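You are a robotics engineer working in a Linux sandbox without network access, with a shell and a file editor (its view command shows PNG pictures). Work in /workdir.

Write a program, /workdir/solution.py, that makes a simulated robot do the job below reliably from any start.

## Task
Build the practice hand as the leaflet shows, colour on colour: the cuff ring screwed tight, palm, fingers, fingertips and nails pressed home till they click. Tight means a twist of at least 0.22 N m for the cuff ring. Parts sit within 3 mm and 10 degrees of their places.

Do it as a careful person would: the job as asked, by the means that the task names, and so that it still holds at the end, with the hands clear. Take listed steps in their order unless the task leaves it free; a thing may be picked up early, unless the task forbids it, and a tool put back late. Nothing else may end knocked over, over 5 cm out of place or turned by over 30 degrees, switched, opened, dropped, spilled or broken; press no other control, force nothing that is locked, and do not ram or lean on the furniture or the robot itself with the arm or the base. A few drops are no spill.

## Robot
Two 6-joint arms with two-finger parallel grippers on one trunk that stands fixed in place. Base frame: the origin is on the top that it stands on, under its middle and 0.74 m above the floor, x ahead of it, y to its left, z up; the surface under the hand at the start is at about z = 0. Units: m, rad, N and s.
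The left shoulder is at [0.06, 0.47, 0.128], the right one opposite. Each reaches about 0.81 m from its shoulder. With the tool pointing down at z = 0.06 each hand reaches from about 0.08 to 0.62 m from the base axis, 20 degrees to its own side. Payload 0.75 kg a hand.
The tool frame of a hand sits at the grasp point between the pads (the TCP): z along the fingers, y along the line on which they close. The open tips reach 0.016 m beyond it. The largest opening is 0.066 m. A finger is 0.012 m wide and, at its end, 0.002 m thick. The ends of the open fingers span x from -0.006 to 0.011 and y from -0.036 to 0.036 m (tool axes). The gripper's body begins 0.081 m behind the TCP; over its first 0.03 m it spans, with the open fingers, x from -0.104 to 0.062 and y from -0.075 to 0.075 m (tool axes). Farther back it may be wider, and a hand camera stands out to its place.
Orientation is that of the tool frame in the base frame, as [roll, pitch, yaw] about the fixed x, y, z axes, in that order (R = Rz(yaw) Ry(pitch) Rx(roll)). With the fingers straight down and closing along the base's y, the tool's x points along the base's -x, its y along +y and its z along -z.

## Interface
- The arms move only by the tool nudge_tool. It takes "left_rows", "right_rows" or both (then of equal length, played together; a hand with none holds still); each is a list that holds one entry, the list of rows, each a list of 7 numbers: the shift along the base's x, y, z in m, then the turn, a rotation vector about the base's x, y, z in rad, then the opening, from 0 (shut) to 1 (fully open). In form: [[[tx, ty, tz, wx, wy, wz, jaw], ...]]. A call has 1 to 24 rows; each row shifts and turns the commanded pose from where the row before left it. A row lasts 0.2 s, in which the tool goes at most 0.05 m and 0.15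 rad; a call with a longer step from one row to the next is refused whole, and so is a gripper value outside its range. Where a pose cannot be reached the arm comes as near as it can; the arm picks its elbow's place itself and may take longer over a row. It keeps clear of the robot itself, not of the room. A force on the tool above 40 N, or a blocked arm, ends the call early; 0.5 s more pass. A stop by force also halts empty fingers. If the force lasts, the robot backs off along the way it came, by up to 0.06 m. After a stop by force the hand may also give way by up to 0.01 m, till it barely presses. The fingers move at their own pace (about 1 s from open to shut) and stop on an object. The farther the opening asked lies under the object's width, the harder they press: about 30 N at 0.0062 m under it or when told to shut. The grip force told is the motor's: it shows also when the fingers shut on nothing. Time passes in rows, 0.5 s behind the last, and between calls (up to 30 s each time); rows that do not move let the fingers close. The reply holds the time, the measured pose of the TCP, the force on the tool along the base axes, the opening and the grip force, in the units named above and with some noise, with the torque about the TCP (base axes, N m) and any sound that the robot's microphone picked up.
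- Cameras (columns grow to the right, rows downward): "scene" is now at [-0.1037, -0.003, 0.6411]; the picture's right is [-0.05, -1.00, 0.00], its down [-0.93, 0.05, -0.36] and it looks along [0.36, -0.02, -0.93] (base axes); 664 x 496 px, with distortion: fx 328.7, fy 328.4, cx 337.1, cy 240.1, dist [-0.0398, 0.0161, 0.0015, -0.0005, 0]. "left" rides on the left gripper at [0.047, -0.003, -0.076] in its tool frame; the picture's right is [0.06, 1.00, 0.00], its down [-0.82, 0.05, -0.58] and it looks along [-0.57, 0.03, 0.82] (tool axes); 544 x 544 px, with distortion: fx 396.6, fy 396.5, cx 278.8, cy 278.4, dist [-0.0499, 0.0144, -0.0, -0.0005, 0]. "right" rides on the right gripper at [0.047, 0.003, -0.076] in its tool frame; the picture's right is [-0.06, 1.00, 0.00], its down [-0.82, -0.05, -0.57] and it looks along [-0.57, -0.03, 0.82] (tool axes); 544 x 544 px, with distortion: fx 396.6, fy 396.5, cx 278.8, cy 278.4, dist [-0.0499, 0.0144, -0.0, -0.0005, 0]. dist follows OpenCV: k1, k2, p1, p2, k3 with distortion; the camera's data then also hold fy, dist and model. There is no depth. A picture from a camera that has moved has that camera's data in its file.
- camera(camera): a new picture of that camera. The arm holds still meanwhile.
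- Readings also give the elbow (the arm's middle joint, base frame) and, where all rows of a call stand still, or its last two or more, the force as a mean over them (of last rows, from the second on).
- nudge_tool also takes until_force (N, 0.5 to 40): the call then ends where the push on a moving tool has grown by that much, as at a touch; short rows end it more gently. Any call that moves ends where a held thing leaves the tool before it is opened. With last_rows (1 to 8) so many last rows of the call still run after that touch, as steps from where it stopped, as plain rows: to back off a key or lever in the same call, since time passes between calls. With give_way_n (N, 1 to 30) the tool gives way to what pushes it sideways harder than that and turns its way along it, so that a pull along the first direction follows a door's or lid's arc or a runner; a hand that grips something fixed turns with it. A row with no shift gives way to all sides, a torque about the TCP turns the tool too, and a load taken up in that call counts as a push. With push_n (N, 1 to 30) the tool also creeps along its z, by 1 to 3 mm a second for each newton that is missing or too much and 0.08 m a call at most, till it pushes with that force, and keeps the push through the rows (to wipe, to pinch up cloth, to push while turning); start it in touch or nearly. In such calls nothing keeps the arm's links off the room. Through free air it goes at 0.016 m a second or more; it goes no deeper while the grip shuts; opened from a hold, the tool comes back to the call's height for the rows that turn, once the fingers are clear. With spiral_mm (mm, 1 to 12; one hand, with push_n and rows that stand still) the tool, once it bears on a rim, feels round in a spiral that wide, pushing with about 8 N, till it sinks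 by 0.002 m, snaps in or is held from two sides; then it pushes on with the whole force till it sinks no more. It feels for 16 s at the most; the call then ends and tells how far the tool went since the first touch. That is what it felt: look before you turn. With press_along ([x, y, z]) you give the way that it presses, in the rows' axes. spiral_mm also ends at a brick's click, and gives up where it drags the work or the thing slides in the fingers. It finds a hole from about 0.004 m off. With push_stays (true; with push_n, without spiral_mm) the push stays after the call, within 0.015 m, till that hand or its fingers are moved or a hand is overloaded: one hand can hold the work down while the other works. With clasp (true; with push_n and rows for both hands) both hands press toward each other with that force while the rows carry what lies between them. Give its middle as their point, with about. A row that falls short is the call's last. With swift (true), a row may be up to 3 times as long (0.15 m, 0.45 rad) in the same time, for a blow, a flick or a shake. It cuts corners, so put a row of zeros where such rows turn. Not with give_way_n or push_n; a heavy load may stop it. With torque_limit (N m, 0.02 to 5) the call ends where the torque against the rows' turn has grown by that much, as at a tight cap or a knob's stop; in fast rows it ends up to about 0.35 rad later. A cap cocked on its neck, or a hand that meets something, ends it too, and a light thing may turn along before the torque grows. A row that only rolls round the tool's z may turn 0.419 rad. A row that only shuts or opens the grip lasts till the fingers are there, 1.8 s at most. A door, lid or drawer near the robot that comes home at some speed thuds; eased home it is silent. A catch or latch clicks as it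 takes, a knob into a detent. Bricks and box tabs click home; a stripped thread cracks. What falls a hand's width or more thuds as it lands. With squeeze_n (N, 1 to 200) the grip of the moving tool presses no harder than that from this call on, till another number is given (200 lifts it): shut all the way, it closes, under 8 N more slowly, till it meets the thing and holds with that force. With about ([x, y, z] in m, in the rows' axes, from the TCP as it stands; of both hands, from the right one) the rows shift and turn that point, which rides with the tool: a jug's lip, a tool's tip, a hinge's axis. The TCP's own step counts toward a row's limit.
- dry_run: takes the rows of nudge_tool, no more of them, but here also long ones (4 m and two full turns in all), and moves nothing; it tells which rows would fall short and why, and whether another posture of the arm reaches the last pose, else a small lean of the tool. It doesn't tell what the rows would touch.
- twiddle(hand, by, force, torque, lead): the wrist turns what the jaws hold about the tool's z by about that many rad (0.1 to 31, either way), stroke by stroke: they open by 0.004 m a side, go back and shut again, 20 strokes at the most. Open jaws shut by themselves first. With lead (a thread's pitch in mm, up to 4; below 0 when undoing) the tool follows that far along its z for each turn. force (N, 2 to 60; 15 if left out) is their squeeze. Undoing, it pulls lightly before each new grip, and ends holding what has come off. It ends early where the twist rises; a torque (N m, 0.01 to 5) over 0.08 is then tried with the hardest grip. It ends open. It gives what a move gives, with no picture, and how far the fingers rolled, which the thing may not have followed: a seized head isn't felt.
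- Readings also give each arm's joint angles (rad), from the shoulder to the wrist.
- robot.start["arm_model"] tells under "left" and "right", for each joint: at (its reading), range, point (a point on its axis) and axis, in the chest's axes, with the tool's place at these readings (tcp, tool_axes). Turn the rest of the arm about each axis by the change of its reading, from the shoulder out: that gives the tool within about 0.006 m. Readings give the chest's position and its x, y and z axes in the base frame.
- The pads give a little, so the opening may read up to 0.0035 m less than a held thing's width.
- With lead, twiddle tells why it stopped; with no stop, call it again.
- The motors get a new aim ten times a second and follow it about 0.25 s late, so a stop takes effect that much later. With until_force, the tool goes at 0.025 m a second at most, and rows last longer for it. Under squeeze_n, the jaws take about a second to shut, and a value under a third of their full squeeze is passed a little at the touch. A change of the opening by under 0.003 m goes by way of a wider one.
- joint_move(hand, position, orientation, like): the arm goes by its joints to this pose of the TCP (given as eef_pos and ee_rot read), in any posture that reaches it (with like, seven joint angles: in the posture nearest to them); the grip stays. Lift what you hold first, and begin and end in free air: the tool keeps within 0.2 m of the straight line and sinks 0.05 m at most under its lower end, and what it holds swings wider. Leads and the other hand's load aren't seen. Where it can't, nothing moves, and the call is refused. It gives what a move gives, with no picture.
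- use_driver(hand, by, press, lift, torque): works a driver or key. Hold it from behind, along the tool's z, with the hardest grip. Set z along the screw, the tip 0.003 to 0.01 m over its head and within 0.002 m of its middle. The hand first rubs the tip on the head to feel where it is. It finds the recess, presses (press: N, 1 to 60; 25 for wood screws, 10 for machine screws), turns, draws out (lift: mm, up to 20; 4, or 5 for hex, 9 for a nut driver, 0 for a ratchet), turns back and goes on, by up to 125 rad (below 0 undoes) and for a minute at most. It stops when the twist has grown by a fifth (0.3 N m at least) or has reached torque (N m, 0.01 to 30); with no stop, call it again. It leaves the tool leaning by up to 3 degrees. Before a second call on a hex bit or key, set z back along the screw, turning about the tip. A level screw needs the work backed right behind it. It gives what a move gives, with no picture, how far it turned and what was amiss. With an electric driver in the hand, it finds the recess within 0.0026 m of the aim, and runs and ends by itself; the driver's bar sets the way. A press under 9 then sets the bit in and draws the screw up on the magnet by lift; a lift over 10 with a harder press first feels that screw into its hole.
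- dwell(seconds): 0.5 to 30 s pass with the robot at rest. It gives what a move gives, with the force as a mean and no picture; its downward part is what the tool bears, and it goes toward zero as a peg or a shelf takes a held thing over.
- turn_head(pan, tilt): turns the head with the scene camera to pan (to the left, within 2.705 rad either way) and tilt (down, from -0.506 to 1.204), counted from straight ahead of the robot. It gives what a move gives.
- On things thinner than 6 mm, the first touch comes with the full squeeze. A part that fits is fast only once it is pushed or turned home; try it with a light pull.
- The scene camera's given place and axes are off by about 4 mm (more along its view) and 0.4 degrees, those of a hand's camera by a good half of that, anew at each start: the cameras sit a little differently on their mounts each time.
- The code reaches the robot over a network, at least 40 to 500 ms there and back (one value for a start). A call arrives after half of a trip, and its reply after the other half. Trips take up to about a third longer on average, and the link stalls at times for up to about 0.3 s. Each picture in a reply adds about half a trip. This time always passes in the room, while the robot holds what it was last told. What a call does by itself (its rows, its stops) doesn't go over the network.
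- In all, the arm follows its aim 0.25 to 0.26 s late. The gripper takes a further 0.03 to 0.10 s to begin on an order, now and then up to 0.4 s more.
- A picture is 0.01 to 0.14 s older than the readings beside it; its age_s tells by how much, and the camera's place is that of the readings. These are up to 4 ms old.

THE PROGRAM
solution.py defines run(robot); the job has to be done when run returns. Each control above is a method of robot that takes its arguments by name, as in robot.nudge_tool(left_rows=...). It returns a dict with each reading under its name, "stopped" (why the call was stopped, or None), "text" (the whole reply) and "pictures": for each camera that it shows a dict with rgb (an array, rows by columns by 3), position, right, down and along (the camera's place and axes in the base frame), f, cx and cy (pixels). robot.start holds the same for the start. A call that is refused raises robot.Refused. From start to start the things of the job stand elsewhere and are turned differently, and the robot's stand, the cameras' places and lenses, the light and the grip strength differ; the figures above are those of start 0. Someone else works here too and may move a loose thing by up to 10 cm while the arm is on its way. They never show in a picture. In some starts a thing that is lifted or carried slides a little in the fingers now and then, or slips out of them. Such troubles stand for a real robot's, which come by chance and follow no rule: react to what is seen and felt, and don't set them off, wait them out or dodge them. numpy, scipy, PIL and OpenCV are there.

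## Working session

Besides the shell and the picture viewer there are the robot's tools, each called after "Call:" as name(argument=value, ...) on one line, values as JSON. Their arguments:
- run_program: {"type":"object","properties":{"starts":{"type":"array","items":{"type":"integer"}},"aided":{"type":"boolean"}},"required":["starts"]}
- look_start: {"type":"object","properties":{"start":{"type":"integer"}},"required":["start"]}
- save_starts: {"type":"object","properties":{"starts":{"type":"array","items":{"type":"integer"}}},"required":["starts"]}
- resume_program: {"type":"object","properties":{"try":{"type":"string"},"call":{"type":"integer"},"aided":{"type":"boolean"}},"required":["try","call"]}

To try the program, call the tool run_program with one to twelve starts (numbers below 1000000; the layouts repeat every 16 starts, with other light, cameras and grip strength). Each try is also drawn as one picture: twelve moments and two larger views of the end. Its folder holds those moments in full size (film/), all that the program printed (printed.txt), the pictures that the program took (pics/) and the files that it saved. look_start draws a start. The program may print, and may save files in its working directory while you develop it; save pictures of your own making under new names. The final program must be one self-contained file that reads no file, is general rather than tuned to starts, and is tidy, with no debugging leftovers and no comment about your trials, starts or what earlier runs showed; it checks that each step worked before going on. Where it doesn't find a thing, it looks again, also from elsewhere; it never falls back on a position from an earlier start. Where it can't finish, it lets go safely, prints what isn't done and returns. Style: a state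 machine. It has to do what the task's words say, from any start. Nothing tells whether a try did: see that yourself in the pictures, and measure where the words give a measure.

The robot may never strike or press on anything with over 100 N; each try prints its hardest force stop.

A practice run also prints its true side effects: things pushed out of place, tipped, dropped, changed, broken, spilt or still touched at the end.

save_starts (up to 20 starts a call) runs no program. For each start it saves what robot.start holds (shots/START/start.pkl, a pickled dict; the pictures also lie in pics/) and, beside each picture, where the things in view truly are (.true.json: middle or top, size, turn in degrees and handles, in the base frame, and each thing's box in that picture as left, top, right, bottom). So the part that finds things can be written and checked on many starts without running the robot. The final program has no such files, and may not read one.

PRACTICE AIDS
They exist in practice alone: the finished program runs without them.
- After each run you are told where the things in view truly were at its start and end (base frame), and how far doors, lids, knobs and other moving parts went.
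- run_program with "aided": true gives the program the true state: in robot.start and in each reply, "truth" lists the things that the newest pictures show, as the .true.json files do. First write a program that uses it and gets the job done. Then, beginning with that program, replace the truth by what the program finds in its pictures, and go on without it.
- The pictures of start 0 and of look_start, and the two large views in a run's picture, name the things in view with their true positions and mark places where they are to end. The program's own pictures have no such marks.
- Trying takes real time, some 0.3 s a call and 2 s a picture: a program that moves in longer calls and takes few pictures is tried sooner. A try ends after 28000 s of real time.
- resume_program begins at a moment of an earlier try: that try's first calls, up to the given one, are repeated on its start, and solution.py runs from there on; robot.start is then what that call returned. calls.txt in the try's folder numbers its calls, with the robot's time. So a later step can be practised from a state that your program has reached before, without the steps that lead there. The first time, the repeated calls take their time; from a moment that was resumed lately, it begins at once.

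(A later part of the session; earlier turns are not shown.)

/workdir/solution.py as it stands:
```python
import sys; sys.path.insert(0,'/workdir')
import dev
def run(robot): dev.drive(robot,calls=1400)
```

Call:
run_program(starts=[1088,1089,1090,1091,1092,1098,1099,1100,1102,1106], aided=true)

```text
start 1088: the program ran to its end; ended at 1197 s after 703 calls; force stops 0; side effects: none; picture: runs/054_start1088/film.png
truly, at the start (base frame, m): practice hand base middle [0.161, -0.006, 0.019], turned 76.0 degrees; wrist piece middle [0.105, 0.125, 0.025], turned 120.0 degrees; cuff ring middle [0.31, -0.044, 0.008], turned 93.0 degrees; palm piece middle [0.065, -0.289, 0.055], turned -166.0 degrees; red-banded finger middle [0.054, 0.218, 0.019], turned 170.0 degrees; red-banded fingertip middle [0.148, 0.193, 0.018], turned -58.0 degrees; red nail tip middle [0.229, -0.234, 0.03], turned -88.0 degrees; yellow-banded finger middle [0.263, 0.134, 0.035], turned 67.0 degrees; yellow-banded fingertip middle [0.199, 0.234, 0.03], turned -155.0 degrees; yellow nail tip middle [0.232, -0.33, 0.03], turned -88.0 degrees; green-banded finger middle [0.35, 0.019, 0.027], turned 103.0 degrees; green-banded fingertip middle [0.348, 0.207, 0.022], turned 138.0 degrees; green nail tip middle [0.228, -0.186, 0.03], turned -88.0 degrees; blue-banded finger middle [0.373, 0.389, 0.026], turned 104.0 degrees; blue-banded fingertip middle [0.351, 0.058, 0.021], turned 96.0 degrees; blue nail tip middle [0.226, -0.138, 0.03], turned -88.0 degrees
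truly, at the end (base frame, m): practice hand base middle [0.161, -0.007, 0.019], turned 14.0 degrees; wrist piece middle [0.161, -0.007, 0.05], turned 14.0 degrees; cuff ring middle [0.161, -0.007, 0.026], turned 15.0 degrees; palm piece middle [0.146, -0.009, 0.117], turned 14.0 degrees; red-banded finger middle [0.095, -0.023, 0.131], turned 13.0 degrees; red-banded fingertip middle [0.092, -0.023, 0.159], turned 14.0 degrees; red nail tip middle [0.094, -0.03, 0.172], turned 16.0 degrees; yellow-banded finger middle [0.126, -0.015, 0.183], turned 14.0 degrees; yellow-banded fingertip middle [0.124, -0.016, 0.219], turned 13.0 degrees; yellow nail tip middle [0.126, -0.021, 0.235], turned 16.0 degrees; green-banded finger middle [0.151, -0.009, 0.189], turned 14.0 degrees; green-banded fingertip middle [0.15, -0.009, 0.229], turned 13.0 degrees; green nail tip middle [0.151, -0.015, 0.246], turned 13.0 degrees; blue-banded finger middle [0.175, -0.003, 0.184], turned 13.0 degrees; blue-banded fingertip middle [0.176, -0.003, 0.221], turned 13.0 degrees; blue nail tip middle [0.177, -0.009, 0.238], turned 13.0 degrees
 seated 18 owed 0 tight True {'the wrist': 0, 'the ring': 0, 'the palm': 0, 'the purple finger': 0, 'the yellow finger': 0, 'the green finger': 0, 'the blue finger': 0, 'the red finger': 0, 'the purple tip': 0, 'the yellow tip': 0, 'the green tip': 0, 'the blue tip': 0, 'the red tip': 0, 'the purple nail': 0, 'the blue nail': 0, 'the green nail': 0, 'the yellow nail': 0, 'the red nail': 0, 'clearing the hands': 28} 703 calls 1441 s

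start 1089: the program ran to its end; ended at 1287 s after 736 calls; force stops 0; side effects: none; picture: runs/054_start1089/film.png
truly, at the start (base frame, m): practice hand base middle [0.25, 0.002, 0.019], turned -44.0 degrees; wrist piece middle [0.019, 0.181, 0.025], turned 35.0 degrees; cuff ring middle [0.078, -0.312, 0.008], turned -67.0 degrees; palm piece middle [0.351, -0.262, 0.055], turned -95.0 degrees; red-banded finger middle [0.37, 0.191, 0.019], turned -16.0 degrees; red-banded fingertip middle [0.165, 0.119, 0.018], turned -79.0 degrees; red nail tip middle [0.162, -0.278, 0.03], turned -93.0 degrees; yellow-banded finger middle [0.06, 0.295, 0.025], turned 18.0 degrees; yellow-banded fingertip middle [0.365, -0.074, 0.02], turned 157.0 degrees; yellow nail tip middle [0.157, -0.374, 0.03], turned -93.0 degrees; green-banded finger middle [0.089, 0.23, 0.027], turned 77.0 degrees; green-banded fingertip middle [0.33, 0.389, 0.022], turned 131.0 degrees; green nail tip middle [0.165, -0.23, 0.03], turned -93.0 degrees; blue-banded finger middle [0.362, 0.3, 0.026], turned 88.0 degrees; blue-banded fingertip middle [0.102, 0.03, 0.021], turned 52.0 degrees; blue nail tip middle [0.168, -0.182, 0.03], turned -93.0 degrees
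truly, at the end (base frame, m): practice hand base middle [0.247, 0.003, 0.019], turned 62.0 degrees; wrist piece middle [0.247, 0.003, 0.05], turned 61.0 degrees; cuff ring middle [0.247, 0.003, 0.026], turned 109.0 degrees; palm piece middle [0.238, -0.011, 0.117], turned 61.0 degrees; red-banded finger middle [0.213, -0.057, 0.131], turned 61.0 degrees; red-banded fingertip middle [0.212, -0.059, 0.159], turned 60.0 degrees; red nail tip middle [0.219, -0.061, 0.173], turned 63.0 degrees; yellow-banded finger middle [0.229, -0.029, 0.183], turned 63.0 degrees; yellow-banded fingertip middle [0.228, -0.031, 0.219], turned 62.0 degrees; yellow nail tip middle [0.234, -0.033, 0.235], turned 64.0 degrees; green-banded finger middle [0.242, -0.007, 0.189], turned 61.0 degrees; green-banded fingertip middle [0.241, -0.007, 0.229], turned 61.0 degrees; green nail tip middle [0.247, -0.01, 0.247], turned 62.0 degrees; blue-banded finger middle [0.254, 0.015, 0.184], turned 60.0 degrees; blue-banded fingertip middle [0.254, 0.016, 0.221], turned 59.0 degrees; blue nail tip middle [0.259, 0.013, 0.238], turned 61.0 degrees
 seated 18 owed 0 tight True {'the wrist': 0, 'the ring': 0, 'the palm': 0, 'the purple finger': 0, 'the red finger': 0, 'the yellow finger': 0, 'the green finger': 0, 'the blue finger': 0, 'the purple tip': 0, 'the green tip': 0, 'the blue tip': 0, 'the yellow tip': 0, 'the red tip': 0, 'the purple nail': 0, 'the blue nail': 0, 'the green nail': 0, 'the yellow nail': 0, 'the red nail': 0, 'clearing the hands': 28} 736 calls 1463 s

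start 1090: the program ran to its end; ended at 1162 s after 746 calls; force stops 0; side effects: none; picture: runs/054_start1090/film.png
truly, at the start (base frame, m): practice hand base middle [0.128, 0.052, 0.019], turned 1.0 degrees; wrist piece middle [0.248, 0.138, 0.025], turned 176.0 degrees; cuff ring middle [0.342, 0.307, 0.008], turned -101.0 degrees; palm piece middle [0.01, 0.251, 0.055], turned 69.0 degrees; red-banded finger middle [0.231, -0.282, 0.019], turned 123.0 degrees; red-banded fingertip middle [0.262, -0.235, 0.018], turned 112.0 degrees; red nail tip middle [0.165, 0.259, 0.03], turned 87.0 degrees; yellow-banded finger middle [0.096, -0.228, 0.035], turned -65.0 degrees; yellow-banded fingertip middle [0.014, -0.135, 0.02], turned 50.0 degrees; yellow nail tip middle [0.169, 0.355, 0.03], turned 87.0 degrees; green-banded finger middle [0.029, 0.109, 0.027], turned 41.0 degrees; green-banded fingertip middle [0.169, -0.037, 0.022], turned -103.0 degrees; green nail tip middle [0.162, 0.211, 0.03], turned 87.0 degrees; blue-banded finger middle [0.266, 0.069, 0.026], turned 66.0 degrees; blue-banded fingertip middle [0.251, -0.114, 0.021], turned -71.0 degrees; blue nail tip middle [0.16, 0.164, 0.03], turned 87.0 degrees
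truly, at the end (base frame, m): practice hand base middle [0.128, 0.052, 0.019], turned 19.0 degrees; wrist piece middle [0.128, 0.051, 0.05], turned 20.0 degrees; cuff ring middle [0.128, 0.052, 0.026], turned 141.0 degrees; palm piece middle [0.113, 0.047, 0.117], turned 20.0 degrees; red-banded finger middle [0.064, 0.028, 0.131], turned 20.0 degrees; red-banded fingertip middle [0.061, 0.027, 0.159], turned 21.0 degrees; red nail tip middle [0.064, 0.02, 0.172], turned 23.0 degrees; yellow-banded finger middle [0.094, 0.039, 0.183], turned 20.0 degrees; yellow-banded fingertip middle [0.092, 0.038, 0.219], turned 20.0 degrees; yellow nail tip middle [0.094, 0.033, 0.234], turned 19.0 degrees; green-banded finger middle [0.118, 0.048, 0.189], turned 20.0 degrees; green-banded fingertip middle [0.117, 0.047, 0.229], turned 20.0 degrees; green nail tip middle [0.12, 0.042, 0.247], turned 20.0 degrees; blue-banded finger middle [0.141, 0.056, 0.184], turned 21.0 degrees; blue-banded fingertip middle [0.142, 0.057, 0.221], turned 20.0 degrees; blue nail tip middle [0.144, 0.051, 0.237], turned 19.0 degrees
 seated 18 owed 0 tight True {'the wrist': 0, 'the ring': 0, 'the palm': 0, 'the purple finger': 0, 'the red finger': 0, 'the green finger': 0, 'the blue finger': 0, 'the yellow finger': 0, 'the purple tip': 0, 'the blue tip': 0, 'the green tip': 1, 'the yellow tip': 0, 'the red tip': 0, 'the purple nail': 0, 'the green nail': 0, 'the blue nail': 0, 'the yellow nail': 0, 'the red nail': 0, 'clearing the hands': 28} 746 calls 1381 s

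start 1091: the program ran to its end; ended at 1175 s after 731 calls; force stops 0; side effects: none; picture: runs/054_start1091/film.png
truly, at the start (base frame, m): practice hand base middle [0.272, 0.008, 0.019], turned -141.0 degrees; wrist piece middle [0.145, 0.127, 0.025], turned 6.0 degrees; cuff ring middle [0.156, -0.235, 0.008], turned 127.0 degrees; palm piece middle [0.228, -0.476, 0.055], turned 117.0 degrees; red-banded finger middle [0.469, 0.326, 0.019], turned -142.0 degrees; red-banded fingertip middle [0.354, 0.22, 0.018], turned 85.0 degrees; red nail tip middle [0.229, -0.23, 0.03], turned -90.0 degrees; yellow-banded finger middle [0.019, 0.294, 0.025], turned -117.0 degrees; yellow-banded fingertip middle [-0.004, 0.186, 0.02], turned 48.0 degrees; yellow nail tip middle [0.23, -0.326, 0.03], turned -90.0 degrees; green-banded finger middle [0.339, 0.259, 0.009], turned 83.0 degrees; green-banded fingertip middle [0.106, 0.256, 0.022], turned 88.0 degrees; green nail tip middle [0.23, -0.182, 0.03], turned -90.0 degrees; blue-banded finger middle [0.362, 0.408, 0.026], turned -139.0 degrees; blue-banded fingertip middle [0.283, 0.421, 0.021], turned -31.0 degrees; blue nail tip middle [0.23, -0.134, 0.03], turned -90.0 degrees
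truly, at the end (base frame, m): practice hand base middle [0.273, 0.007, 0.019], turned -83.0 degrees; wrist piece middle [0.273, 0.007, 0.05], turned -83.0 degrees; cuff ring middle [0.273, 0.007, 0.026], turned 45.0 degrees; palm piece middle [0.272, 0.023, 0.117], turned -83.0 degrees; red-banded finger middle [0.264, 0.075, 0.131], turned -83.0 degrees; red-banded fingertip middle [0.264, 0.078, 0.159], turned -83.0 degrees; red nail tip middle [0.257, 0.077, 0.173], turned -84.0 degrees; yellow-banded finger middle [0.268, 0.043, 0.183], turned -83.0 degrees; yellow-banded fingertip middle [0.268, 0.045, 0.219], turned -85.0 degrees; yellow nail tip middle [0.262, 0.045, 0.234], turned -83.0 degrees; green-banded finger middle [0.271, 0.018, 0.189], turned -83.0 degrees; green-banded fingertip middle [0.271, 0.018, 0.229], turned -83.0 degrees; green nail tip middle [0.265, 0.018, 0.246], turned -85.0 degrees; blue-banded finger middle [0.274, -0.007, 0.184], turned -83.0 degrees; blue-banded fingertip middle [0.274, -0.008, 0.221], turned -84.0 degrees; blue nail tip middle [0.269, -0.009, 0.238], turned -85.0 degrees
 seated 18 owed 0 tight True {'the wrist': 0, 'the ring': 0, 'the palm': 0, 'the purple finger': 0, 'the green finger': 0, 'the blue finger': 0, 'the yellow finger': 0, 'the red finger': 0, 'the purple tip': 0, 'the blue tip': 0, 'the green tip': 0, 'the yellow tip': 0, 'the red tip': 0, 'the yellow nail': 0, 'the purple nail': 0, 'the blue nail': 0, 'the green nail': 0, 'the red nail': 1, 'clearing the hands': 28} 731 calls 1385 s

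start 1092: the program ran to its end; ended at 2317 s after 1401 calls; force stops 0; side effects: none; picture: runs/054_start1092/film.png
truly, at the start (base frame, m): practice hand base middle [0.225, -0.026, 0.019], turned 4.0 degrees; wrist piece middle [0.056, 0.197, 0.025], turned 24.0 degrees; cuff ring middle [0.03, -0.125, 0.008], turned -166.0 degrees; palm piece middle [0.36, -0.161, 0.055], turned 85.0 degrees; red-banded finger middle [0.37, 0.229, 0.019], turned -7.0 degrees; red-banded fingertip middle [0.291, 0.223, 0.028], turned -101.0 degrees; red nail tip middle [0.216, -0.295, 0.03], turned -89.0 degrees; yellow-banded finger middle [0.162, 0.073, 0.025], turned -55.0 degrees; yellow-banded fingertip middle [0.083, 0.291, 0.02], turned -168.0 degrees; yellow nail tip middle [0.218, -0.391, 0.03], turned -89.0 degrees; green-banded finger middle [0.279, 0.09, 0.027], turned 35.0 degrees; green-banded fingertip middle [0.373, 0.073, 0.022], turned -144.0 degrees; green nail tip middle [0.216, -0.247, 0.03], turned -89.0 degrees; blue-banded finger middle [0.352, -0.071, 0.026], turned 156.0 degrees; blue-banded fingertip middle [0.323, 0.316, 0.008], turned -80.0 degrees; blue nail tip middle [0.215, -0.199, 0.03], turned -89.0 degrees
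truly, at the end (base frame, m): practice hand base middle [0.226, -0.027, 0.019], turned -29.0 degrees; wrist piece middle [0.226, -0.027, 0.05], turned -29.0 degrees; cuff ring middle [0.226, -0.027, 0.026], turned 167.0 degrees; palm piece middle [0.213, -0.018, 0.117], turned -29.0 degrees; red-banded finger middle [0.167, 0.006, 0.131], turned -29.0 degrees; red-banded fingertip middle [0.164, 0.007, 0.159], turned -29.0 degrees; red nail tip middle [0.161, 0.002, 0.173], turned -29.0 degrees; yellow-banded finger middle [0.195, -0.009, 0.183], turned -29.0 degrees; yellow-banded fingertip middle [0.193, -0.008, 0.219], turned -29.0 degrees; yellow nail tip middle [0.19, -0.014, 0.234], turned -27.0 degrees; green-banded finger middle [0.217, -0.022, 0.189], turned -29.0 degrees; green-banded fingertip middle [0.216, -0.021, 0.229], turned -29.0 degrees; green nail tip middle [0.214, -0.027, 0.246], turned -29.0 degrees; blue-banded finger middle [0.239, -0.034, 0.184], turned -32.0 degrees; blue-banded fingertip middle [0.24, -0.035, 0.221], turned -31.0 degrees; blue nail tip middle [0.283, 0.21, 0.013], turned -98.0 degrees
stopped seated 17 owed 0 tight True {'the wrist': 0, 'the ring': 0, 'the palm': 3, 'the purple finger': 0, 'the red finger': 0, 'the blue finger': 0, 'the yellow finger': 0, 'the green finger': 0, 'the purple tip': 0, 'the blue tip': 0, 'the green tip': 0, 'the yellow tip': 0, 'the red tip': 0, 'the yellow nail': 0, 'the purple nail': 0, 'the blue nail': 16.5, 'the green nail': 0, 'the red nail': 0} 1401 calls 2271 s

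start 1098: the program ran to its end; ended at 1489 s after 813 calls; force stops 1, the hardest at 40 N; side effects: none; picture: runs/054_start1098/film.png
truly, at the start (base frame, m): practice hand base middle [0.298, 0.005, 0.019], turned 52.0 degrees; wrist piece middle [0.102, 0.191, 0.025], turned -48.0 degrees; cuff ring middle [0.027, -0.16, 0.008], turned 116.0 degrees; palm piece middle [0.367, -0.291, 0.013], turned -108.0 degrees; red-banded finger middle [0.339, 0.415, 0.019], turned 73.0 degrees; red-banded fingertip middle [0.419, 0.253, 0.018], turned 0.0 degrees; red nail tip middle [0.187, -0.256, 0.03], turned -90.0 degrees; yellow-banded finger middle [0.13, 0.056, 0.025], turned -77.0 degrees; yellow-banded fingertip middle [0.189, 0.379, 0.02], turned 87.0 degrees; yellow nail tip middle [0.188, -0.352, 0.03], turned -90.0 degrees; green-banded finger middle [0.112, 0.299, 0.027], turned -157.0 degrees; green-banded fingertip middle [0.336, 0.162, 0.022], turned 112.0 degrees; green nail tip middle [0.187, -0.208, 0.03], turned -90.0 degrees; blue-banded finger middle [0.111, -0.05, 0.026], turned 151.0 degrees; blue-banded fingertip middle [0.16, 0.01, 0.021], turned -170.0 degrees; blue nail tip middle [0.187, -0.16, 0.03], turned -90.0 degrees
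truly, at the end (base frame, m): practice hand base middle [0.294, 0.003, 0.019], turned 20.0 degrees; wrist piece middle [0.295, 0.003, 0.05], turned 20.0 degrees; cuff ring middle [0.294, 0.003, 0.026], turned -49.0 degrees; palm piece middle [0.279, -0.001, 0.117], turned 20.0 degrees; red-banded finger middle [0.23, -0.02, 0.131], turned 20.0 degrees; red-banded fingertip middle [0.228, -0.021, 0.159], turned 21.0 degrees; red nail tip middle [0.231, -0.027, 0.173], turned 21.0 degrees; yellow-banded finger middle [0.26, -0.009, 0.183], turned 20.0 degrees; yellow-banded fingertip middle [0.258, -0.01, 0.219], turned 21.0 degrees; yellow nail tip middle [0.261, -0.015, 0.234], turned 22.0 degrees; green-banded finger middle [0.284, -0.001, 0.189], turned 20.0 degrees; green-banded fingertip middle [0.284, -0.001, 0.229], turned 19.0 degrees; green nail tip middle [0.286, -0.007, 0.247], turned 21.0 degrees; blue-banded finger middle [0.308, 0.008, 0.184], turned 20.0 degrees; blue-banded fingertip middle [0.309, 0.008, 0.221], turned 19.0 degrees; blue nail tip middle [0.31, 0.003, 0.237], turned 21.0 degrees
 seated 18 owed 0 tight True {'the wrist': 0, 'the ring': 0, 'the palm': 2, 'the purple finger': 0, 'the blue finger': 0, 'the green finger': 0, 'the yellow finger': 0, 'the red finger': 0, 'the purple tip': 0, 'the green tip': 0, 'the blue tip': 0, 'the yellow tip': 0, 'the red tip': 0, 'the purple nail': 0, 'the blue nail': 3, 'the green nail': 0, 'the yellow nail': 0, 'the red nail': 0, 'clearing the hands': 28} 813 calls 1648 s

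start 1099: the program ran to its end; ended at 1328 s after 737 calls; force stops 0; side effects: none; picture: runs/054_start1099/film.png
truly, at the start (base frame, m): practice hand base middle [0.21, -0.086, 0.019], turned -89.0 degrees; wrist piece middle [0.084, 0.143, 0.025], turned 101.0 degrees; cuff ring middle [0.111, -0.294, 0.008], turned -179.0 degrees; palm piece middle [0.406, -0.345, 0.013], turned -137.0 degrees; red-banded finger middle [0.322, -0.143, 0.019], turned -125.0 degrees; red-banded fingertip middle [0.421, 0.235, 0.018], turned 45.0 degrees; red nail tip middle [0.244, -0.317, 0.03], turned -93.0 degrees; yellow-banded finger middle [0.414, 0.294, 0.025], turned -93.0 degrees; yellow-banded fingertip middle [0.367, 0.04, 0.02], turned 71.0 degrees; yellow nail tip middle [0.239, -0.413, 0.03], turned -93.0 degrees; green-banded finger middle [0.153, 0.019, 0.027], turned 98.0 degrees; green-banded fingertip middle [0.177, 0.116, 0.032], turned 38.0 degrees; green nail tip middle [0.247, -0.269, 0.03], turned -93.0 degrees; blue-banded finger middle [0.287, 0.31, 0.036], turned -164.0 degrees; blue-banded fingertip middle [0.089, -0.027, 0.021], turned 5.0 degrees; blue nail tip middle [0.25, -0.221, 0.03], turned -93.0 degrees
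truly, at the end (base frame, m): practice hand base middle [0.21, -0.086, 0.019], turned -27.0 degrees; wrist piece middle [0.209, -0.086, 0.05], turned -28.0 degrees; cuff ring middle [0.21, -0.086, 0.026], turned -69.0 degrees; palm piece middle [0.196, -0.077, 0.117], turned -28.0 degrees; red-banded finger middle [0.149, -0.054, 0.131], turned -28.0 degrees; red-banded fingertip middle [0.147, -0.053, 0.159], turned -27.0 degrees; red nail tip middle [0.144, -0.058, 0.173], turned -25.0 degrees; yellow-banded finger middle [0.177, -0.069, 0.183], turned -28.0 degrees; yellow-banded fingertip middle [0.175, -0.068, 0.219], turned -28.0 degrees; yellow nail tip middle [0.172, -0.073, 0.235], turned -28.0 degrees; green-banded finger middle [0.2, -0.081, 0.189], turned -28.0 degrees; green-banded fingertip middle [0.199, -0.08, 0.229], turned -28.0 degrees; green nail tip middle [0.197, -0.086, 0.246], turned -28.0 degrees; blue-banded finger middle [0.222, -0.092, 0.184], turned -29.0 degrees; blue-banded fingertip middle [0.223, -0.093, 0.221], turned -29.0 degrees; blue nail tip middle [0.22, -0.098, 0.237], turned -26.0 degrees
 seated 18 owed 0 tight True {'the wrist': 0, 'the ring': 0, 'the palm': 0, 'the purple finger': 0, 'the blue finger': 0, 'the green finger': 0, 'the yellow finger': 0, 'the red finger': 0, 'the purple tip': 0, 'the green tip': 0, 'the blue tip': 1, 'the yellow tip': 0, 'the red tip': 0, 'the purple nail': 0, 'the green nail': 0, 'the blue nail': 0, 'the yellow nail': 0, 'the red nail': 0, 'clearing the hands': 28} 737 calls 1487 s

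start 1100: the program ran to its end; ended at 1089 s after 774 calls; force stops 0; side effects: none; picture: runs/054_start1100/film.png
truly, at the start (base frame, m): practice hand base middle [0.092, -0.229, 0.019], turned 93.0 degrees; wrist piece middle [0.137, 0.161, 0.025], turned 122.0 degrees; cuff ring middle [0.388, -0.252, 0.008], turned 116.0 degrees; palm piece middle [0.362, -0.392, 0.014], turned 72.0 degrees; red-banded finger middle [0.359, 0.318, 0.019], turned 48.0 degrees; red-banded fingertip middle [0.053, 0.227, 0.018], turned -162.0 degrees; red nail tip middle [0.199, -0.276, 0.03], turned -91.0 degrees; yellow-banded finger middle [0.387, 0.374, 0.025], turned -21.0 degrees; yellow-banded fingertip middle [0.237, -0.009, 0.02], turned 88.0 degrees; yellow nail tip middle [0.197, -0.372, 0.03], turned -91.0 degrees; green-banded finger middle [0.121, -0.001, 0.027], turned 130.0 degrees; green-banded fingertip middle [0.067, 0.184, 0.022], turned 4.0 degrees; green nail tip middle [0.2, -0.228, 0.03], turned -91.0 degrees; blue-banded finger middle [0.178, -0.012, 0.026], turned 60.0 degrees; blue-banded fingertip middle [0.138, 0.343, 0.021], turned 100.0 degrees; blue nail tip middle [0.201, -0.18, 0.03], turned -91.0 degrees
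truly, at the end (base frame, m): practice hand base middle [0.092, -0.234, 0.019], turned -87.0 degrees; wrist piece middle [0.092, -0.234, 0.05], turned -87.0 degrees; cuff ring middle [0.092, -0.234, 0.026], turned 160.0 degrees; palm piece middle [0.092, -0.218, 0.117], turned -87.0 degrees; red-banded finger middle [0.088, -0.166, 0.131], turned -88.0 degrees; red-banded fingertip middle [0.088, -0.163, 0.159], turned -86.0 degrees; red nail tip middle [0.082, -0.163, 0.173], turned -84.0 degrees; yellow-banded finger middle [0.09, -0.198, 0.183], turned -87.0 degrees; yellow-banded fingertip middle [0.09, -0.196, 0.219], turned -87.0 degrees; yellow nail tip middle [0.084, -0.195, 0.235], turned -87.0 degrees; green-banded finger middle [0.092, -0.223, 0.189], turned -87.0 degrees; green-banded fingertip middle [0.092, -0.223, 0.229], turned -87.0 degrees; green nail tip middle [0.085, -0.223, 0.246], turned -88.0 degrees; blue-banded finger middle [0.093, -0.248, 0.184], turned -87.0 degrees; blue-banded fingertip middle [0.093, -0.25, 0.221], turned -85.0 degrees; blue nail tip middle [0.087, -0.25, 0.238], turned -85.0 degrees
 seated 18 owed 0 tight True {'the wrist': 0, 'the ring': 0, 'the palm': 0, 'the purple finger': 0, 'the blue finger': 0, 'the yellow finger': 0, 'the green finger': 0, 'the red finger': 0, 'the green tip': 0, 'the purple tip': 0, 'the blue tip': 1, 'the yellow tip': 0, 'the red tip': 0, 'the yellow nail': 0, 'the purple nail': 0, 'the blue nail': 0, 'the green nail': 0, 'the red nail': 0, 'clearing the hands': 28} 774 calls 1316 s

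start 1102: the program ran to its end; ended at 1206 s after 822 calls; force stops 0; side effects: none; picture: runs/054_start1102/film.png
truly, at the start (base frame, m): practice hand base middle [0.229, -0.015, 0.019], turned -87.0 degrees; wrist piece middle [0.017, 0.242, 0.025], turned 124.0 degrees; cuff ring middle [0.063, -0.283, 0.008], turned -13.0 degrees; palm piece middle [0.289, -0.287, 0.055], turned 49.0 degrees; red-banded finger middle [0.121, 0.047, 0.019], turned 84.0 degrees; red-banded fingertip middle [0.286, 0.156, 0.028], turned -65.0 degrees; red nail tip middle [0.156, -0.28, 0.03], turned -94.0 degrees; yellow-banded finger middle [0.179, 0.108, 0.025], turned 150.0 degrees; yellow-banded fingertip middle [0.165, 0.212, 0.008], turned 90.0 degrees; yellow nail tip middle [0.15, -0.375, 0.03], turned -94.0 degrees; green-banded finger middle [0.344, 0.092, 0.027], turned 177.0 degrees; green-banded fingertip middle [0.336, 0.432, 0.022], turned -109.0 degrees; green nail tip middle [0.16, -0.232, 0.03], turned -94.0 degrees; blue-banded finger middle [0.298, 0.078, 0.026], turned -153.0 degrees; blue-banded fingertip middle [0.058, 0.085, 0.021], turned 126.0 degrees; blue nail tip middle [0.164, -0.184, 0.03], turned -94.0 degrees
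truly, at the end (base frame, m): practice hand base middle [0.227, -0.014, 0.019], turned 48.0 degrees; wrist piece middle [0.226, -0.014, 0.05], turned 48.0 degrees; cuff ring middle [0.227, -0.014, 0.026], turned -136.0 degrees; palm piece middle [0.215, -0.025, 0.117], turned 48.0 degrees; red-banded finger middle [0.18, -0.065, 0.131], turned 48.0 degrees; red-banded fingertip middle [0.179, -0.067, 0.159], turned 45.0 degrees; red nail tip middle [0.184, -0.071, 0.172], turned 47.0 degrees; yellow-banded finger middle [0.202, -0.041, 0.183], turned 48.0 degrees; yellow-banded fingertip middle [0.2, -0.043, 0.219], turned 47.0 degrees; yellow nail tip middle [0.205, -0.046, 0.234], turned 49.0 degrees; green-banded finger middle [0.219, -0.022, 0.189], turned 48.0 degrees; green-banded fingertip middle [0.218, -0.023, 0.229], turned 45.0 degrees; green nail tip middle [0.222, -0.028, 0.247], turned 45.0 degrees; blue-banded finger middle [0.236, -0.004, 0.184], turned 48.0 degrees; blue-banded fingertip middle [0.237, -0.003, 0.221], turned 46.0 degrees; blue nail tip middle [0.241, -0.006, 0.237], turned 46.0 degrees
 seated 18 owed 0 tight True {'the wrist': 0, 'the ring': 0, 'the palm': 0, 'the purple finger': 0, 'the red finger': 0, 'the yellow finger': 0, 'the green finger': 0, 'the blue finger': 0, 'the purple tip': 0, 'the green tip': 0, 'the blue tip': 0, 'the yellow tip': 4.5, 'the red tip': 0, 'the purple nail': 0, 'the blue nail': 0, 'the green nail': 0, 'the yellow nail': 0, 'the red nail': 0, 'clearing the hands': 28} 822 calls 1456 s

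start 1106: the program ran to its end; ended at 1006 s after 708 calls; force stops 0; side effects: none; picture: runs/054_start1106/film.png
truly, at the start (base frame, m): practice hand base middle [0.128, 0.052, 0.019], turned 1.0 degrees; wrist piece middle [0.248, 0.138, 0.025], turned 176.0 degrees; cuff ring middle [0.342, 0.307, 0.008], turned -101.0 degrees; palm piece middle [0.01, 0.251, 0.055], turned 69.0 degrees; red-banded finger middle [0.231, -0.282, 0.019], turned 123.0 degrees; red-banded fingertip middle [0.262, -0.235, 0.018], turned 112.0 degrees; red nail tip middle [0.165, 0.259, 0.03], turned 87.0 degrees; yellow-banded finger middle [0.096, -0.228, 0.035], turned -65.0 degrees; yellow-banded fingertip middle [0.014, -0.135, 0.02], turned 50.0 degrees; yellow nail tip middle [0.169, 0.355, 0.03], turned 87.0 degrees; green-banded finger middle [0.029, 0.109, 0.027], turned 41.0 degrees; green-banded fingertip middle [0.169, -0.037, 0.022], turned -103.0 degrees; green nail tip middle [0.162, 0.211, 0.03], turned 87.0 degrees; blue-banded finger middle [0.266, 0.069, 0.026], turned 66.0 degrees; blue-banded fingertip middle [0.251, -0.114, 0.021], turned -71.0 degrees; blue nail tip middle [0.16, 0.164, 0.03], turned 87.0 degrees
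truly, at the end (base frame, m): practice hand base middle [0.13, 0.056, 0.019], turned 31.0 degrees; wrist piece middle [0.13, 0.056, 0.05], turned 32.0 degrees; cuff ring middle [0.13, 0.056, 0.026], turned 171.0 degrees; palm piece middle [0.116, 0.048, 0.117], turned 32.0 degrees; red-banded finger middle [0.072, 0.02, 0.131], turned 32.0 degrees; red-banded fingertip middle [0.069, 0.018, 0.159], turned 35.0 degrees; red nail tip middle [0.073, 0.013, 0.173], turned 35.0 degrees; yellow-banded finger middle [0.099, 0.037, 0.183], turned 32.0 degrees; yellow-banded fingertip middle [0.097, 0.035, 0.219], turned 32.0 degrees; yellow nail tip middle [0.1, 0.03, 0.236], turned 30.0 degrees; green-banded finger middle [0.121, 0.05, 0.189], turned 32.0 degrees; green-banded fingertip middle [0.12, 0.05, 0.229], turned 32.0 degrees; green nail tip middle [0.124, 0.045, 0.247], turned 32.0 degrees; blue-banded finger middle [0.142, 0.063, 0.184], turned 32.0 degrees; blue-banded fingertip middle [0.143, 0.064, 0.221], turned 32.0 degrees; blue nail tip middle [0.146, 0.059, 0.238], turned 32.0 degrees
 seated 18 owed 0 tight True {'the wrist': 0, 'the ring': 0, 'the palm': 0, 'the purple finger': 0, 'the red finger': 0, 'the green finger': 0, 'the blue finger': 0, 'the yellow finger': 0, 'the purple tip': 0, 'the blue tip': 0, 'the green tip': 0, 'the yellow tip': 0, 'the red tip': 0, 'the green nail': 0, 'the purple nail': 0, 'the blue nail': 0, 'the yellow nail': 0, 'the red nail': 0, 'clearing the hands': 28} 708 calls 1330 s
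```

```bash
cd /workdir && cp old/solution_final_052.py solution.py && python3 lg.py 054_start1092 -b | tail -120
```

```text
    let_go TRUE wrist [0,0,0,0] tilt 0
#113 APPROACH the ring r 5.7 L0 b350
    let_go TRUE ring [0,0,4,-153] tilt 0
#147 SCREW the ring
#172 SCREW the ring
#198 SCREW the ring
   [214 nudge_tool] stopped in row 6 (right hand): the torque grew by the amount asked; RESET
#232 APPROACH the palm r 0 L0 b0
   [245 nudge_tool] stopped in row 7 (right hand): the held thing left the tool; RESET
the palm: the right arm was stopped: stopped in row 7 (right hand): the held thing left the tool
#245 RECOVER the palm
    run missing [] bad [('base',[-5.1,-0.6,-6.3],0,0),('blue tip',[-7.3,0.2,0.8],0,-1)]
#258 APPROACH the palm r 4.2 L-68 b270
the palm: the palm is not where it was
#267 RECOVER the palm
    run missing [] bad [('base',[-5.1,-0.6,-6.3],0,0),('blue tip',[-7.3,0.3,0.8],0,-1)]
#277 APPROACH the palm r 6.5 L60 b90 ->(0.07,0.17)
the palm: the palm is not where it was
#286 RECOVER the palm
    run missing [] bad [('base',[-5,-0.6,-6.3],0,0),('blue tip',[-7.3,0.3,0.8],0,-1)]
#297 APPROACH the palm r 6.7 L-68 b270
    let_go TRUE palm [-1,2,0,0] tilt 0
#338 APPROACH the purple finger r 1.3 L24 b0
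    let_go no truth
#368 APPROACH the red finger l 0.6 L12 b180
    let_go TRUE red finger [0,0,0,0] tilt 0
#396 APPROACH the blue finger r 1 L24 b0
    let_go TRUE blue finger [0,0,0,-3] tilt 0
#426 APPROACH the yellow finger l 1.4 L0 b180
    let_go TRUE yellow finger [0,1,0,0] tilt 0
#454 APPROACH the green finger l 0.8 L12 b0
    let_go TRUE green finger [0,0,0,0] tilt 0
#482 APPROACH the purple tip l 1.5 L24 b0
    let_go no truth
#513 APPROACH the blue tip l 7.7 L-60 b190
  SLID 526 blue tip [-3.9,-1,-1.9,-0.6,-10.5,2.2]
    lift False in hand [-4.9,-0.8,-3,-1.2,-10.5,2] w15.6
    let_go TRUE blue tip [0,0,1,-2] tilt 0
#541 APPROACH the green tip l 1.1 L24 b0
    let_go TRUE green tip [-1,0,1,0] tilt 0
#572 APPROACH the yellow tip l 1.4 L12 b0
    let_go TRUE yellow tip [0,1,1,0] tilt 0
#604 APPROACH the red tip l 1.1 L24 b350
    let_go TRUE red tip [-1,0,1,0] tilt 0
#640 SHIFT_BOARD the red tip
#640 APPROACH the yellow nail r 0.5 L16 b180
    let_go TRUE yellow nail [0,0,-1,2] tilt 2
#671 APPROACH the purple nail r 0.4 L16 b180
    let_go no truth
#700 APPROACH the blue nail r 0.3 L16 b180
   [715 nudge_tool] heard: thud stopped in row 1 (right hand): the held thing left the tool; RESET
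the blue nail: the right arm was stopped: stopped in row 1 (right hand): the held thing left the tool
#715 RECOVER the blue nail
    run missing [] bad [('base',[-5.2,-1,-6.4],1,0),('red finger',[-5.8,-1.6,-4.9],0,0),('green finger',[-5.6,-1,-4.2],0,0),('wrist',[-5,-0.9,-6.2],1,0),('blue finger',[-
#747 APPROACH the green nail r 0.4 L24 b180
    let_go TRUE green nail [0,1,-1,1] tilt 0
#777 APPROACH the red nail r 0.2 L16 b0
    let_go TRUE red nail [-1,1,0,0] tilt 2
#806 APPROACH the blue nail l 17.6 L90 b270 ->(0.01,-0.00)
    touch_ground [0.5,0.5,-0.4,-0.1,0.2,0.1] low 10.5
the blue nail: the blue nail is not where it was
#819 RECOVER the blue nail
    run missing [] bad [('base',[-5.5,-1.4,-6.4],1,0),('red finger',[-6.1,-2,-4.9],0,0),('green finger',[-5.8,-1.2,-4.2],1,0),('yellow finger',[-6.1,-2.2,-4.8],1,0),('wri
#827 APPROACH the blue nail l 17.5 L-90 b90 ->(0.01,-0.00)
    touch_ground [-0.2,1.3,-0.8,0.4,0.2,0.1] low 10.7
the blue nail: the blue nail is not where it was
#841 RECOVER the blue nail
    run missing [] bad [('base',[-5.5,-1.4,-6.4],1,0),('red finger',[-6.1,-2,-4.9],0,0),('green finger',[-5.8,-1.2,-4.2],1,0),('yellow finger',[-6.1,-2.2,-4.8],1,0),('wri
#853 APPROACH the blue nail l 21.9 L90 b270 ->(0.01,-0.00)
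the blue nail: the blue nail is not where it was
#858 RECOVER the blue nail
    run missing [] bad [('base',[-5.5,-1.4,-6.4],1,0),('red finger',[-6.1,-2,-4.9],0,0),('green finger',[-5.8,-1.2,-4.2],1,0),('yellow finger',[-6.1,-2.2,-4.8],1,0),('wri
#871 APPROACH the blue nail l 19.3 L107 b279 ->(0.25,0.23)
#875 APPROACH the blue nail l 31.9 L-87 b126 ->(0.30,0.23)
#879 RAKE the blue nail
    touch_ground [-3.5,3.5,4.2,0.7,1,0] low 13.1
    run missing [] bad [('base',[-5.5,-1.5,-6.4],1,0),('red finger',[-6,-2,-4.9],0,0),('green finger',[-5.7,-1.2,-4.2],1,0),('yellow finger',[-6,-2.2,-4.8],1,0),('wrist',
#920 APPROACH the blue nail l 19.7 L-95 b95 ->(0.27,0.22)
#923 RAKE the blue nail
    touch_ground [-2.2,1.8,1.2,0.4,0.4,0.1] low 14.6
    run missing [] bad [('base',[-5.5,-1.5,-6.4],1,0),('red finger',[-6,-2,-4.9],0,0),('green finger',[-5.7,-1.2,-4.2],1,0),('yellow finger',[-6,-2.2,-4.8],1,0),('wrist',
#966 APPROACH the blue nail l 27.3 L-91 b120 ->(0.31,0.21)
#969 RAKE the blue nail
    touch_ground [-2.8,3.3,4,0.9,0.8,0.1] low 13
    run missing [] bad [('base',[-5.5,-1.5,-6.4],1,0),('red finger',[-6,-2,-4.9],0,0),('green finger',[-5.7,-1.2,-4.2],1,0),('yellow finger',[-6,-2.2,-4.8],1,0),('wrist',
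#1010 APPROACH the blue nail l 20.3 L91 b282 ->(0.27,0.21)
#1013 RAKE the blue nail
    touch_ground [-1.3,1.7,0.6,0.4,0.7,0.4] low 14.2
    run missing [] bad [('base',[-5.4,-1.5,-6.4],1,0),('red finger',[-5.9,-2,-4.9],0,0),('green finger',[-5.6,-1.3,-4.2],1,0),('yellow finger',[-6,-2.2,-4.8],1,0),('wrist
#1056 APPROACH the blue nail l 19.9 L-89 b105 ->(0.27,0.21)
#1059 RAKE the blue nail
    touch_ground [-3.7,4,2.4,0.9,0.6,0] low 12.7
    run missing [] bad [('base',[-5.4,-1.5,-6.4],1,0),('red finger',[-5.9,-2,-4.9],0,0),('green finger',[-5.6,-1.3,-4.2],1,0),('yellow finger',[-6,-2.2,-4.8],1,0),('wrist
#1103 APPROACH the blue nail l 20.6 L-89 b108 ->(0.26,0.20)
#1106 RAKE the blue nail
    touch_ground [-0.9,1.1,1.4,0.3,0.1,0.5] low 14.4
    run missing [] bad [('base',[-5.4,-1.5,-6.4],1,0),('red finger',[-5.9,-2,-4.9],0,0),('green finger',[-5.6,-1.3,-4.2],1,0),('yellow finger',[-6,-2.2,-4.8],1,0),('wrist
#1148 APPROACH the blue nail l 19.2 L-96 b106 ->(0.26,0.24)
#1151 RAKE the blue nail
    touch_ground [-0.3,0.1,1.6,-0.1,0.2,0.2] low 14.4
    run missing [] bad [('base',[-5.4,-1.5,-6.4],1,0),('red finger',[-5.9,-2,-4.9],0,0),('green finger',[-5.6,-1.3,-4.2],1,0),('yellow finger',[-6,-2.2,-4.8],1,0),('wrist
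#1194 APPROACH the blue nail l 18.7 L89 b273 ->(0.26,0.24)
#1198 RAKE the blue nail
    touch_ground [-0.5,2.6,1.6,0.5,0.4,0.3] low 13.7
    run missing [] bad [('base',[-5.4,-1.5,-6.4],1,0),('red finger',[-5.9,-2,-4.9],0,0),('green finger',[-5.6,-1.3,-4.2],1,0),('yellow finger',[-6,-2.2,-4.8],1,0),('wrist
#1241 APPROACH the blue nail l 19.7 L-84 b108 ->(0.27,0.19)
#1244 RAKE the blue nail
    touch_ground [-1.1,1.1,1.6,0.3,0.4,-0.1] low 13.3
    run missing [] bad [('base',[-5.4,-1.5,-6.4],1,0),('red finger',[-5.9,-2,-4.9],0,0),('green finger',[-5.6,-1.3,-4.2],1,0),('yellow finger',[-6,-2.2,-4.8],1,0),('wrist
#1285 APPROACH the blue nail l 19.8 L-90 b103 ->(0.26,0.24)
#1288 RAKE the blue nail
    touch_ground [0.1,1,1.7,0.3,0.2,-0.1] low 13.6
    run missing [] bad [('base',[-5.4,-1.5,-6.4],1,0),('red finger',[-5.9,-2,-4.9],0,0),('green finger',[-5.6,-1.3,-4.2],1,0),('yellow finger',[-6,-2.2,-4.8],1,0),('wrist
#1331 APPROACH the blue nail l 19.4 L-87 b90 ->(0.26,0.24)
#1334 RAKE the blue nail
    touch_ground [-2.6,1.4,1.1,0.6,0.6,0.2] low 13.3
    run missing [] bad [('base',[-5.4,-1.5,-6.4],1,0),('red finger',[-5.9,-2,-4.9],0,0),('green finger',[-5.6,-1.3,-4.2],1,0),('yellow finger',[-6,-2.2,-4.8],1,0),('wrist
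#1378 APPROACH the blue nail l 18.5 L84 b278 ->(0.27,0.18)
#1382 RAKE the blue nail
    touch_ground [-0.9,0.6,1.5,0.2,0.5,-0.2] low 13.2
```

```bash
cd /workdir && wc -l src/* && cat src/l_job.py
```

```text
    97 src/a_geo.py
   248 src/b_shape.py
   319 src/c_see.py
   313 src/d_arm.py
   251 src/e_world.py
   246 src/f_space.py
   466 src/g_plan.py
   312 src/h_find.py
    87 src/i_move.py
   256 src/j_survey.py
   504 src/k_work.py
   225 src/l_job.py
  3324 total
# ---------------------------------------------------------------- the state machine

State = Enum("State", "READY SURVEY CHOOSE TURN_BASE SCREW SHIFT_BOARD APPROACH RAKE GRASP HAND_OVER CARRY "
                      "PUT PRESS LET_GO RECOVER INSPECT FINISH END")
PATIENCE = 14           # setbacks that one step may have
HOPELESS = 90           # the cost from which a move leads nowhere


class Job:
    """Each state is a method that gives the next state. Trouble in any of them leads to RECOVER."""

    def __init__(self, robot):
        self.world = World(robot)
        self.surveyor, self.planner = Survey(self.world), Planner(self.world)
        self.turning, self.handling = Turning(self.world, self.planner), None
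        self.task, self.setbacks, self.doubted = "finding the parts", Counter(), []
        self.base_goal, self.strokes, self.screwed, self.tight = None, 0, 0.0, False
        self.suspects, self.owed, self.inspections, self.board_tries = [], 0, 2, 3

    def run(self):
        state = State.READY
        while state is not State.END:
            try:
                state = getattr(self, state.name.lower())()
            except (Trouble, self.world.robot.Refused) as trouble:
                state = self.set_back(trouble, state)

    def set_back(self, trouble, state):
        print(f"{self.task}: {trouble}")
        self.setbacks[self.task] += 1
        if isinstance(trouble, Lost):
            self.doubted.append(trouble.thing)
        if self.handling:
            self.planner.failures.append((self.handling.thing.name, self.handling.move))
        if self.setbacks[self.task] > PATIENCE + 3:
            return State.END if state is State.FINISH else State.FINISH
        return State.RECOVER

    def ready(self):
        for arm in self.world.arms:
            self.world.find_jaws(arm, arm.picture())
            arm.sync()
        self.world.strangers = [(pose([0.3, 0, 0.06]), (0.25, 0.36, 0.06), 0)]
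        return State.SURVEY

    def survey(self):
        self.surveyor.run(self.doubted)
        self.doubted = []
        return State.CHOOSE

    def choose(self):
        world, planner, self.handling = self.world, self.planner, None
        if not world.is_seated("ring"):
            self.screwed, self.tight = 0.0, False
        elif not self.tight:
            return State.SCREW
        self.suspects = list(filter(world.is_seated, self.suspects))
        if world.clicks_owed > self.owed and self.suspects:
            return State.PRESS
        self.owed = max(world.clicks_owed, 0)
        names = next(filter(None, ([name for name in step if not world.is_seated(name)] for step in STEPS)), None)
        if names is None:
            return State.INSPECT if self.owed and self.inspections else State.FINISH
        if names == ["wrist"] and self.base_is_amiss():
            return State.TURN_BASE
        if names == STEPS[-1] and self.board_tries:
            return State.SHIFT_BOARD
        found = [name for name in names if name in world.things]
        if not found:
            self.task = f"finding the {names[0]}"
            self.setbacks[self.task] += 3
            return State.SURVEY if self.setbacks[self.task] < PATIENCE else State.FINISH
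        options, base = [], world["base"].place
        for name in planner.order(names, base, {name: planner.fetching(name, base) for name in names})[1]:
            if name in found and all(move.cost > 12 for _, move in options):
                options.append((name, planner.move(world[name], planner.taking(world[name]))))
        name, move = min(options, key=lambda option: option[1].cost)
        self.task = f"the {name}"
        if move.cost > HOPELESS:
            self.doubted.append(world[name])
            self.setbacks[self.task] += 2
            raise Unreachable("no hand can bring it to its place")
        self.handling, self.suspects = Handling(world, world[name], move), 2 * with_bearers(name)
        return State.APPROACH

    def base_is_amiss(self):
        """Whether the base should first be turned so that the hands reach all its places well."""
        world = self.world
        if self.base_goal is None or norm((self.base_goal - world["base"].place)[:3, 3]) > 0.05:
            self.base_goal = self.planner.place_for_base()
        step = gap(self.base_goal, world["base"].place)
        return self.strokes < 6 and (abs(step[5]) > 8 * DEG or norm(step[:3]) > 0.02)

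    def turn_base(self):
        self.task, self.strokes = "the base", self.strokes + 1
        self.turning.move_base(self.base_goal)
        return State.CHOOSE

    def screw(self):
        world, self.task = self.world, "the ring"
        turned, tight = self.turning.screw(2 * np.pi)
        self.screwed += turned
        if tight and self.screwed < 3 * np.pi:
            self.screwed += self.turning.screw(-self.screwed - 0.5)[0]
            raise Trouble("it went on askew")
        if not tight and self.screwed > 10 * np.pi:
            self.screwed = 0.0
            raise Lost(world["ring"])
        rest = 0 if tight else max(RING_REST - PITCH * self.screwed / (2 * np.pi), 0)
        world.put("ring", shifted(seat_of("ring")[1], rest * UP), UNSCREWED, world["base"])
        if tight:
            self.tight = True
            world.put("wrist", seat_of("wrist")[1], SEATED * (2, 2, 1, 1, 1, 4), world["base"])
            self.turning.find_wrist()
        return State.CHOOSE

    def shift_board(self):
        self.task, self.board_tries = "the nail board", self.board_tries - 1
        move = self.planner.board_shift()
        if move.cost > 12:
            self.board_tries = 0
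            return State.CHOOSE
        self.handling = Handling(self.world, self.world["nail board"], move)
        if self.handling.approach():
            self.handling.draw_board()
            self.board_tries = 0
        return State.CHOOSE

    def approach(self):
        if self.handling.approach():
            return State.GRASP if self.handling.move.hold.width else State.RAKE
        self.setbacks[self.task] += 0.5
        return State.CHOOSE if self.setbacks[self.task] < PATIENCE else State.FINISH

    def rake(self):
        self.handling.rake()
        self.setbacks[self.task] += 1
        return State.SURVEY

    def grasp(self):
        self.handling.grasp()
        return self.onward() if self.handling.lift() else self.plan_anew(direct=True)

    def onward(self):
        return State.HAND_OVER if isinstance(self.handling.move.on, Arm) else State.CARRY

    def plan_anew(self, direct):
        handling = self.handling
        move = self.planner.move(handling.thing, self.planner.holding(handling.thing), direct)
        handling.move = move if move.cost < np.inf else self.planner.shedding(handling.thing, handling.move)
        return self.onward()

    def hand_over(self):
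        self.handling.hand_over(self.planner.meeting(self.handling.thing, self.handling.move))
        return self.plan_anew(direct=True)

    def carry(self):
        self.handling.carry()
        return State.PUT

    def put(self):
        if self.handling.move.on is None:
            self.handling.set_down()
        else:
            self.handling.insert()
        return State.LET_GO

    def press(self):
        """A click is missing. A part clicks only while it is held itself, so the suspects are pressed in turn."""
        thing = self.world[self.suspects.pop(0)]
        self.task, move = f"the {thing.name}", self.planner.pressing(thing)
        if move.cost > HOPELESS:
            return State.CHOOSE
        handling = self.handling = Handling(self.world, thing, move)
        handling.approach()
        handling.grasp()
        handling.lower(0)
        handling.press_home()
        return State.LET_GO

    def let_go(self):
        self.setbacks[self.task] += not self.handling.move.final
        self.handling.let_go()
        return State.CHOOSE if self.setbacks[self.task] < PATIENCE else State.FINISH

    def recover(self):
        """Puts down what is still held, frees the hands and takes stock."""
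        world, handling = self.world, self.handling
        if handling and handling.arm.held:
            if handling.still_holds() and not handling.aborted:
                if not handling.abort():
                    return State.LET_GO
                return self.plan_anew(direct=False)
            handling.abandon()
        self.handling = None
        for arm in world.arms:
            withdraw(world, arm)
        return State.SURVEY if self.setbacks[self.task] < PATIENCE else State.FINISH

    def inspect(self):
        """All is put on, but a click is missing: either something has come off, or it needs pressing."""
        self.task, self.inspections = "the last look", self.inspections - 1
        for name in STEPS[-1]:
            if not self.surveyor.confirm(self.world[name]):
                self.doubted += self.world[name].chain()
                raise Trouble("something has come off")
        self.suspects, self.owed = CLICKING[::-1], 0
        return State.CHOOSE

    def finish(self):
        undone = [name for name in PARTS if not self.world.is_seated(name)]
        undone += ["screwing the ring tight"] * (not self.tight) + ["a part has not clicked"] * (self.world.clicks_owed > 0)
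        print("Not done: " + ", ".join(undone) if undone else "The hand is built.")
        self.task = "clearing the hands"
        self.setbacks[self.task] += 2 * PATIENCE
        if self.handling and self.handling.arm.held:
            self.handling.abandon()
        for arm in self.world.arms:
            withdraw(self.world, arm)
            park(self.world, arm)
        return State.END


def run(robot):
    Job(robot).run()
```

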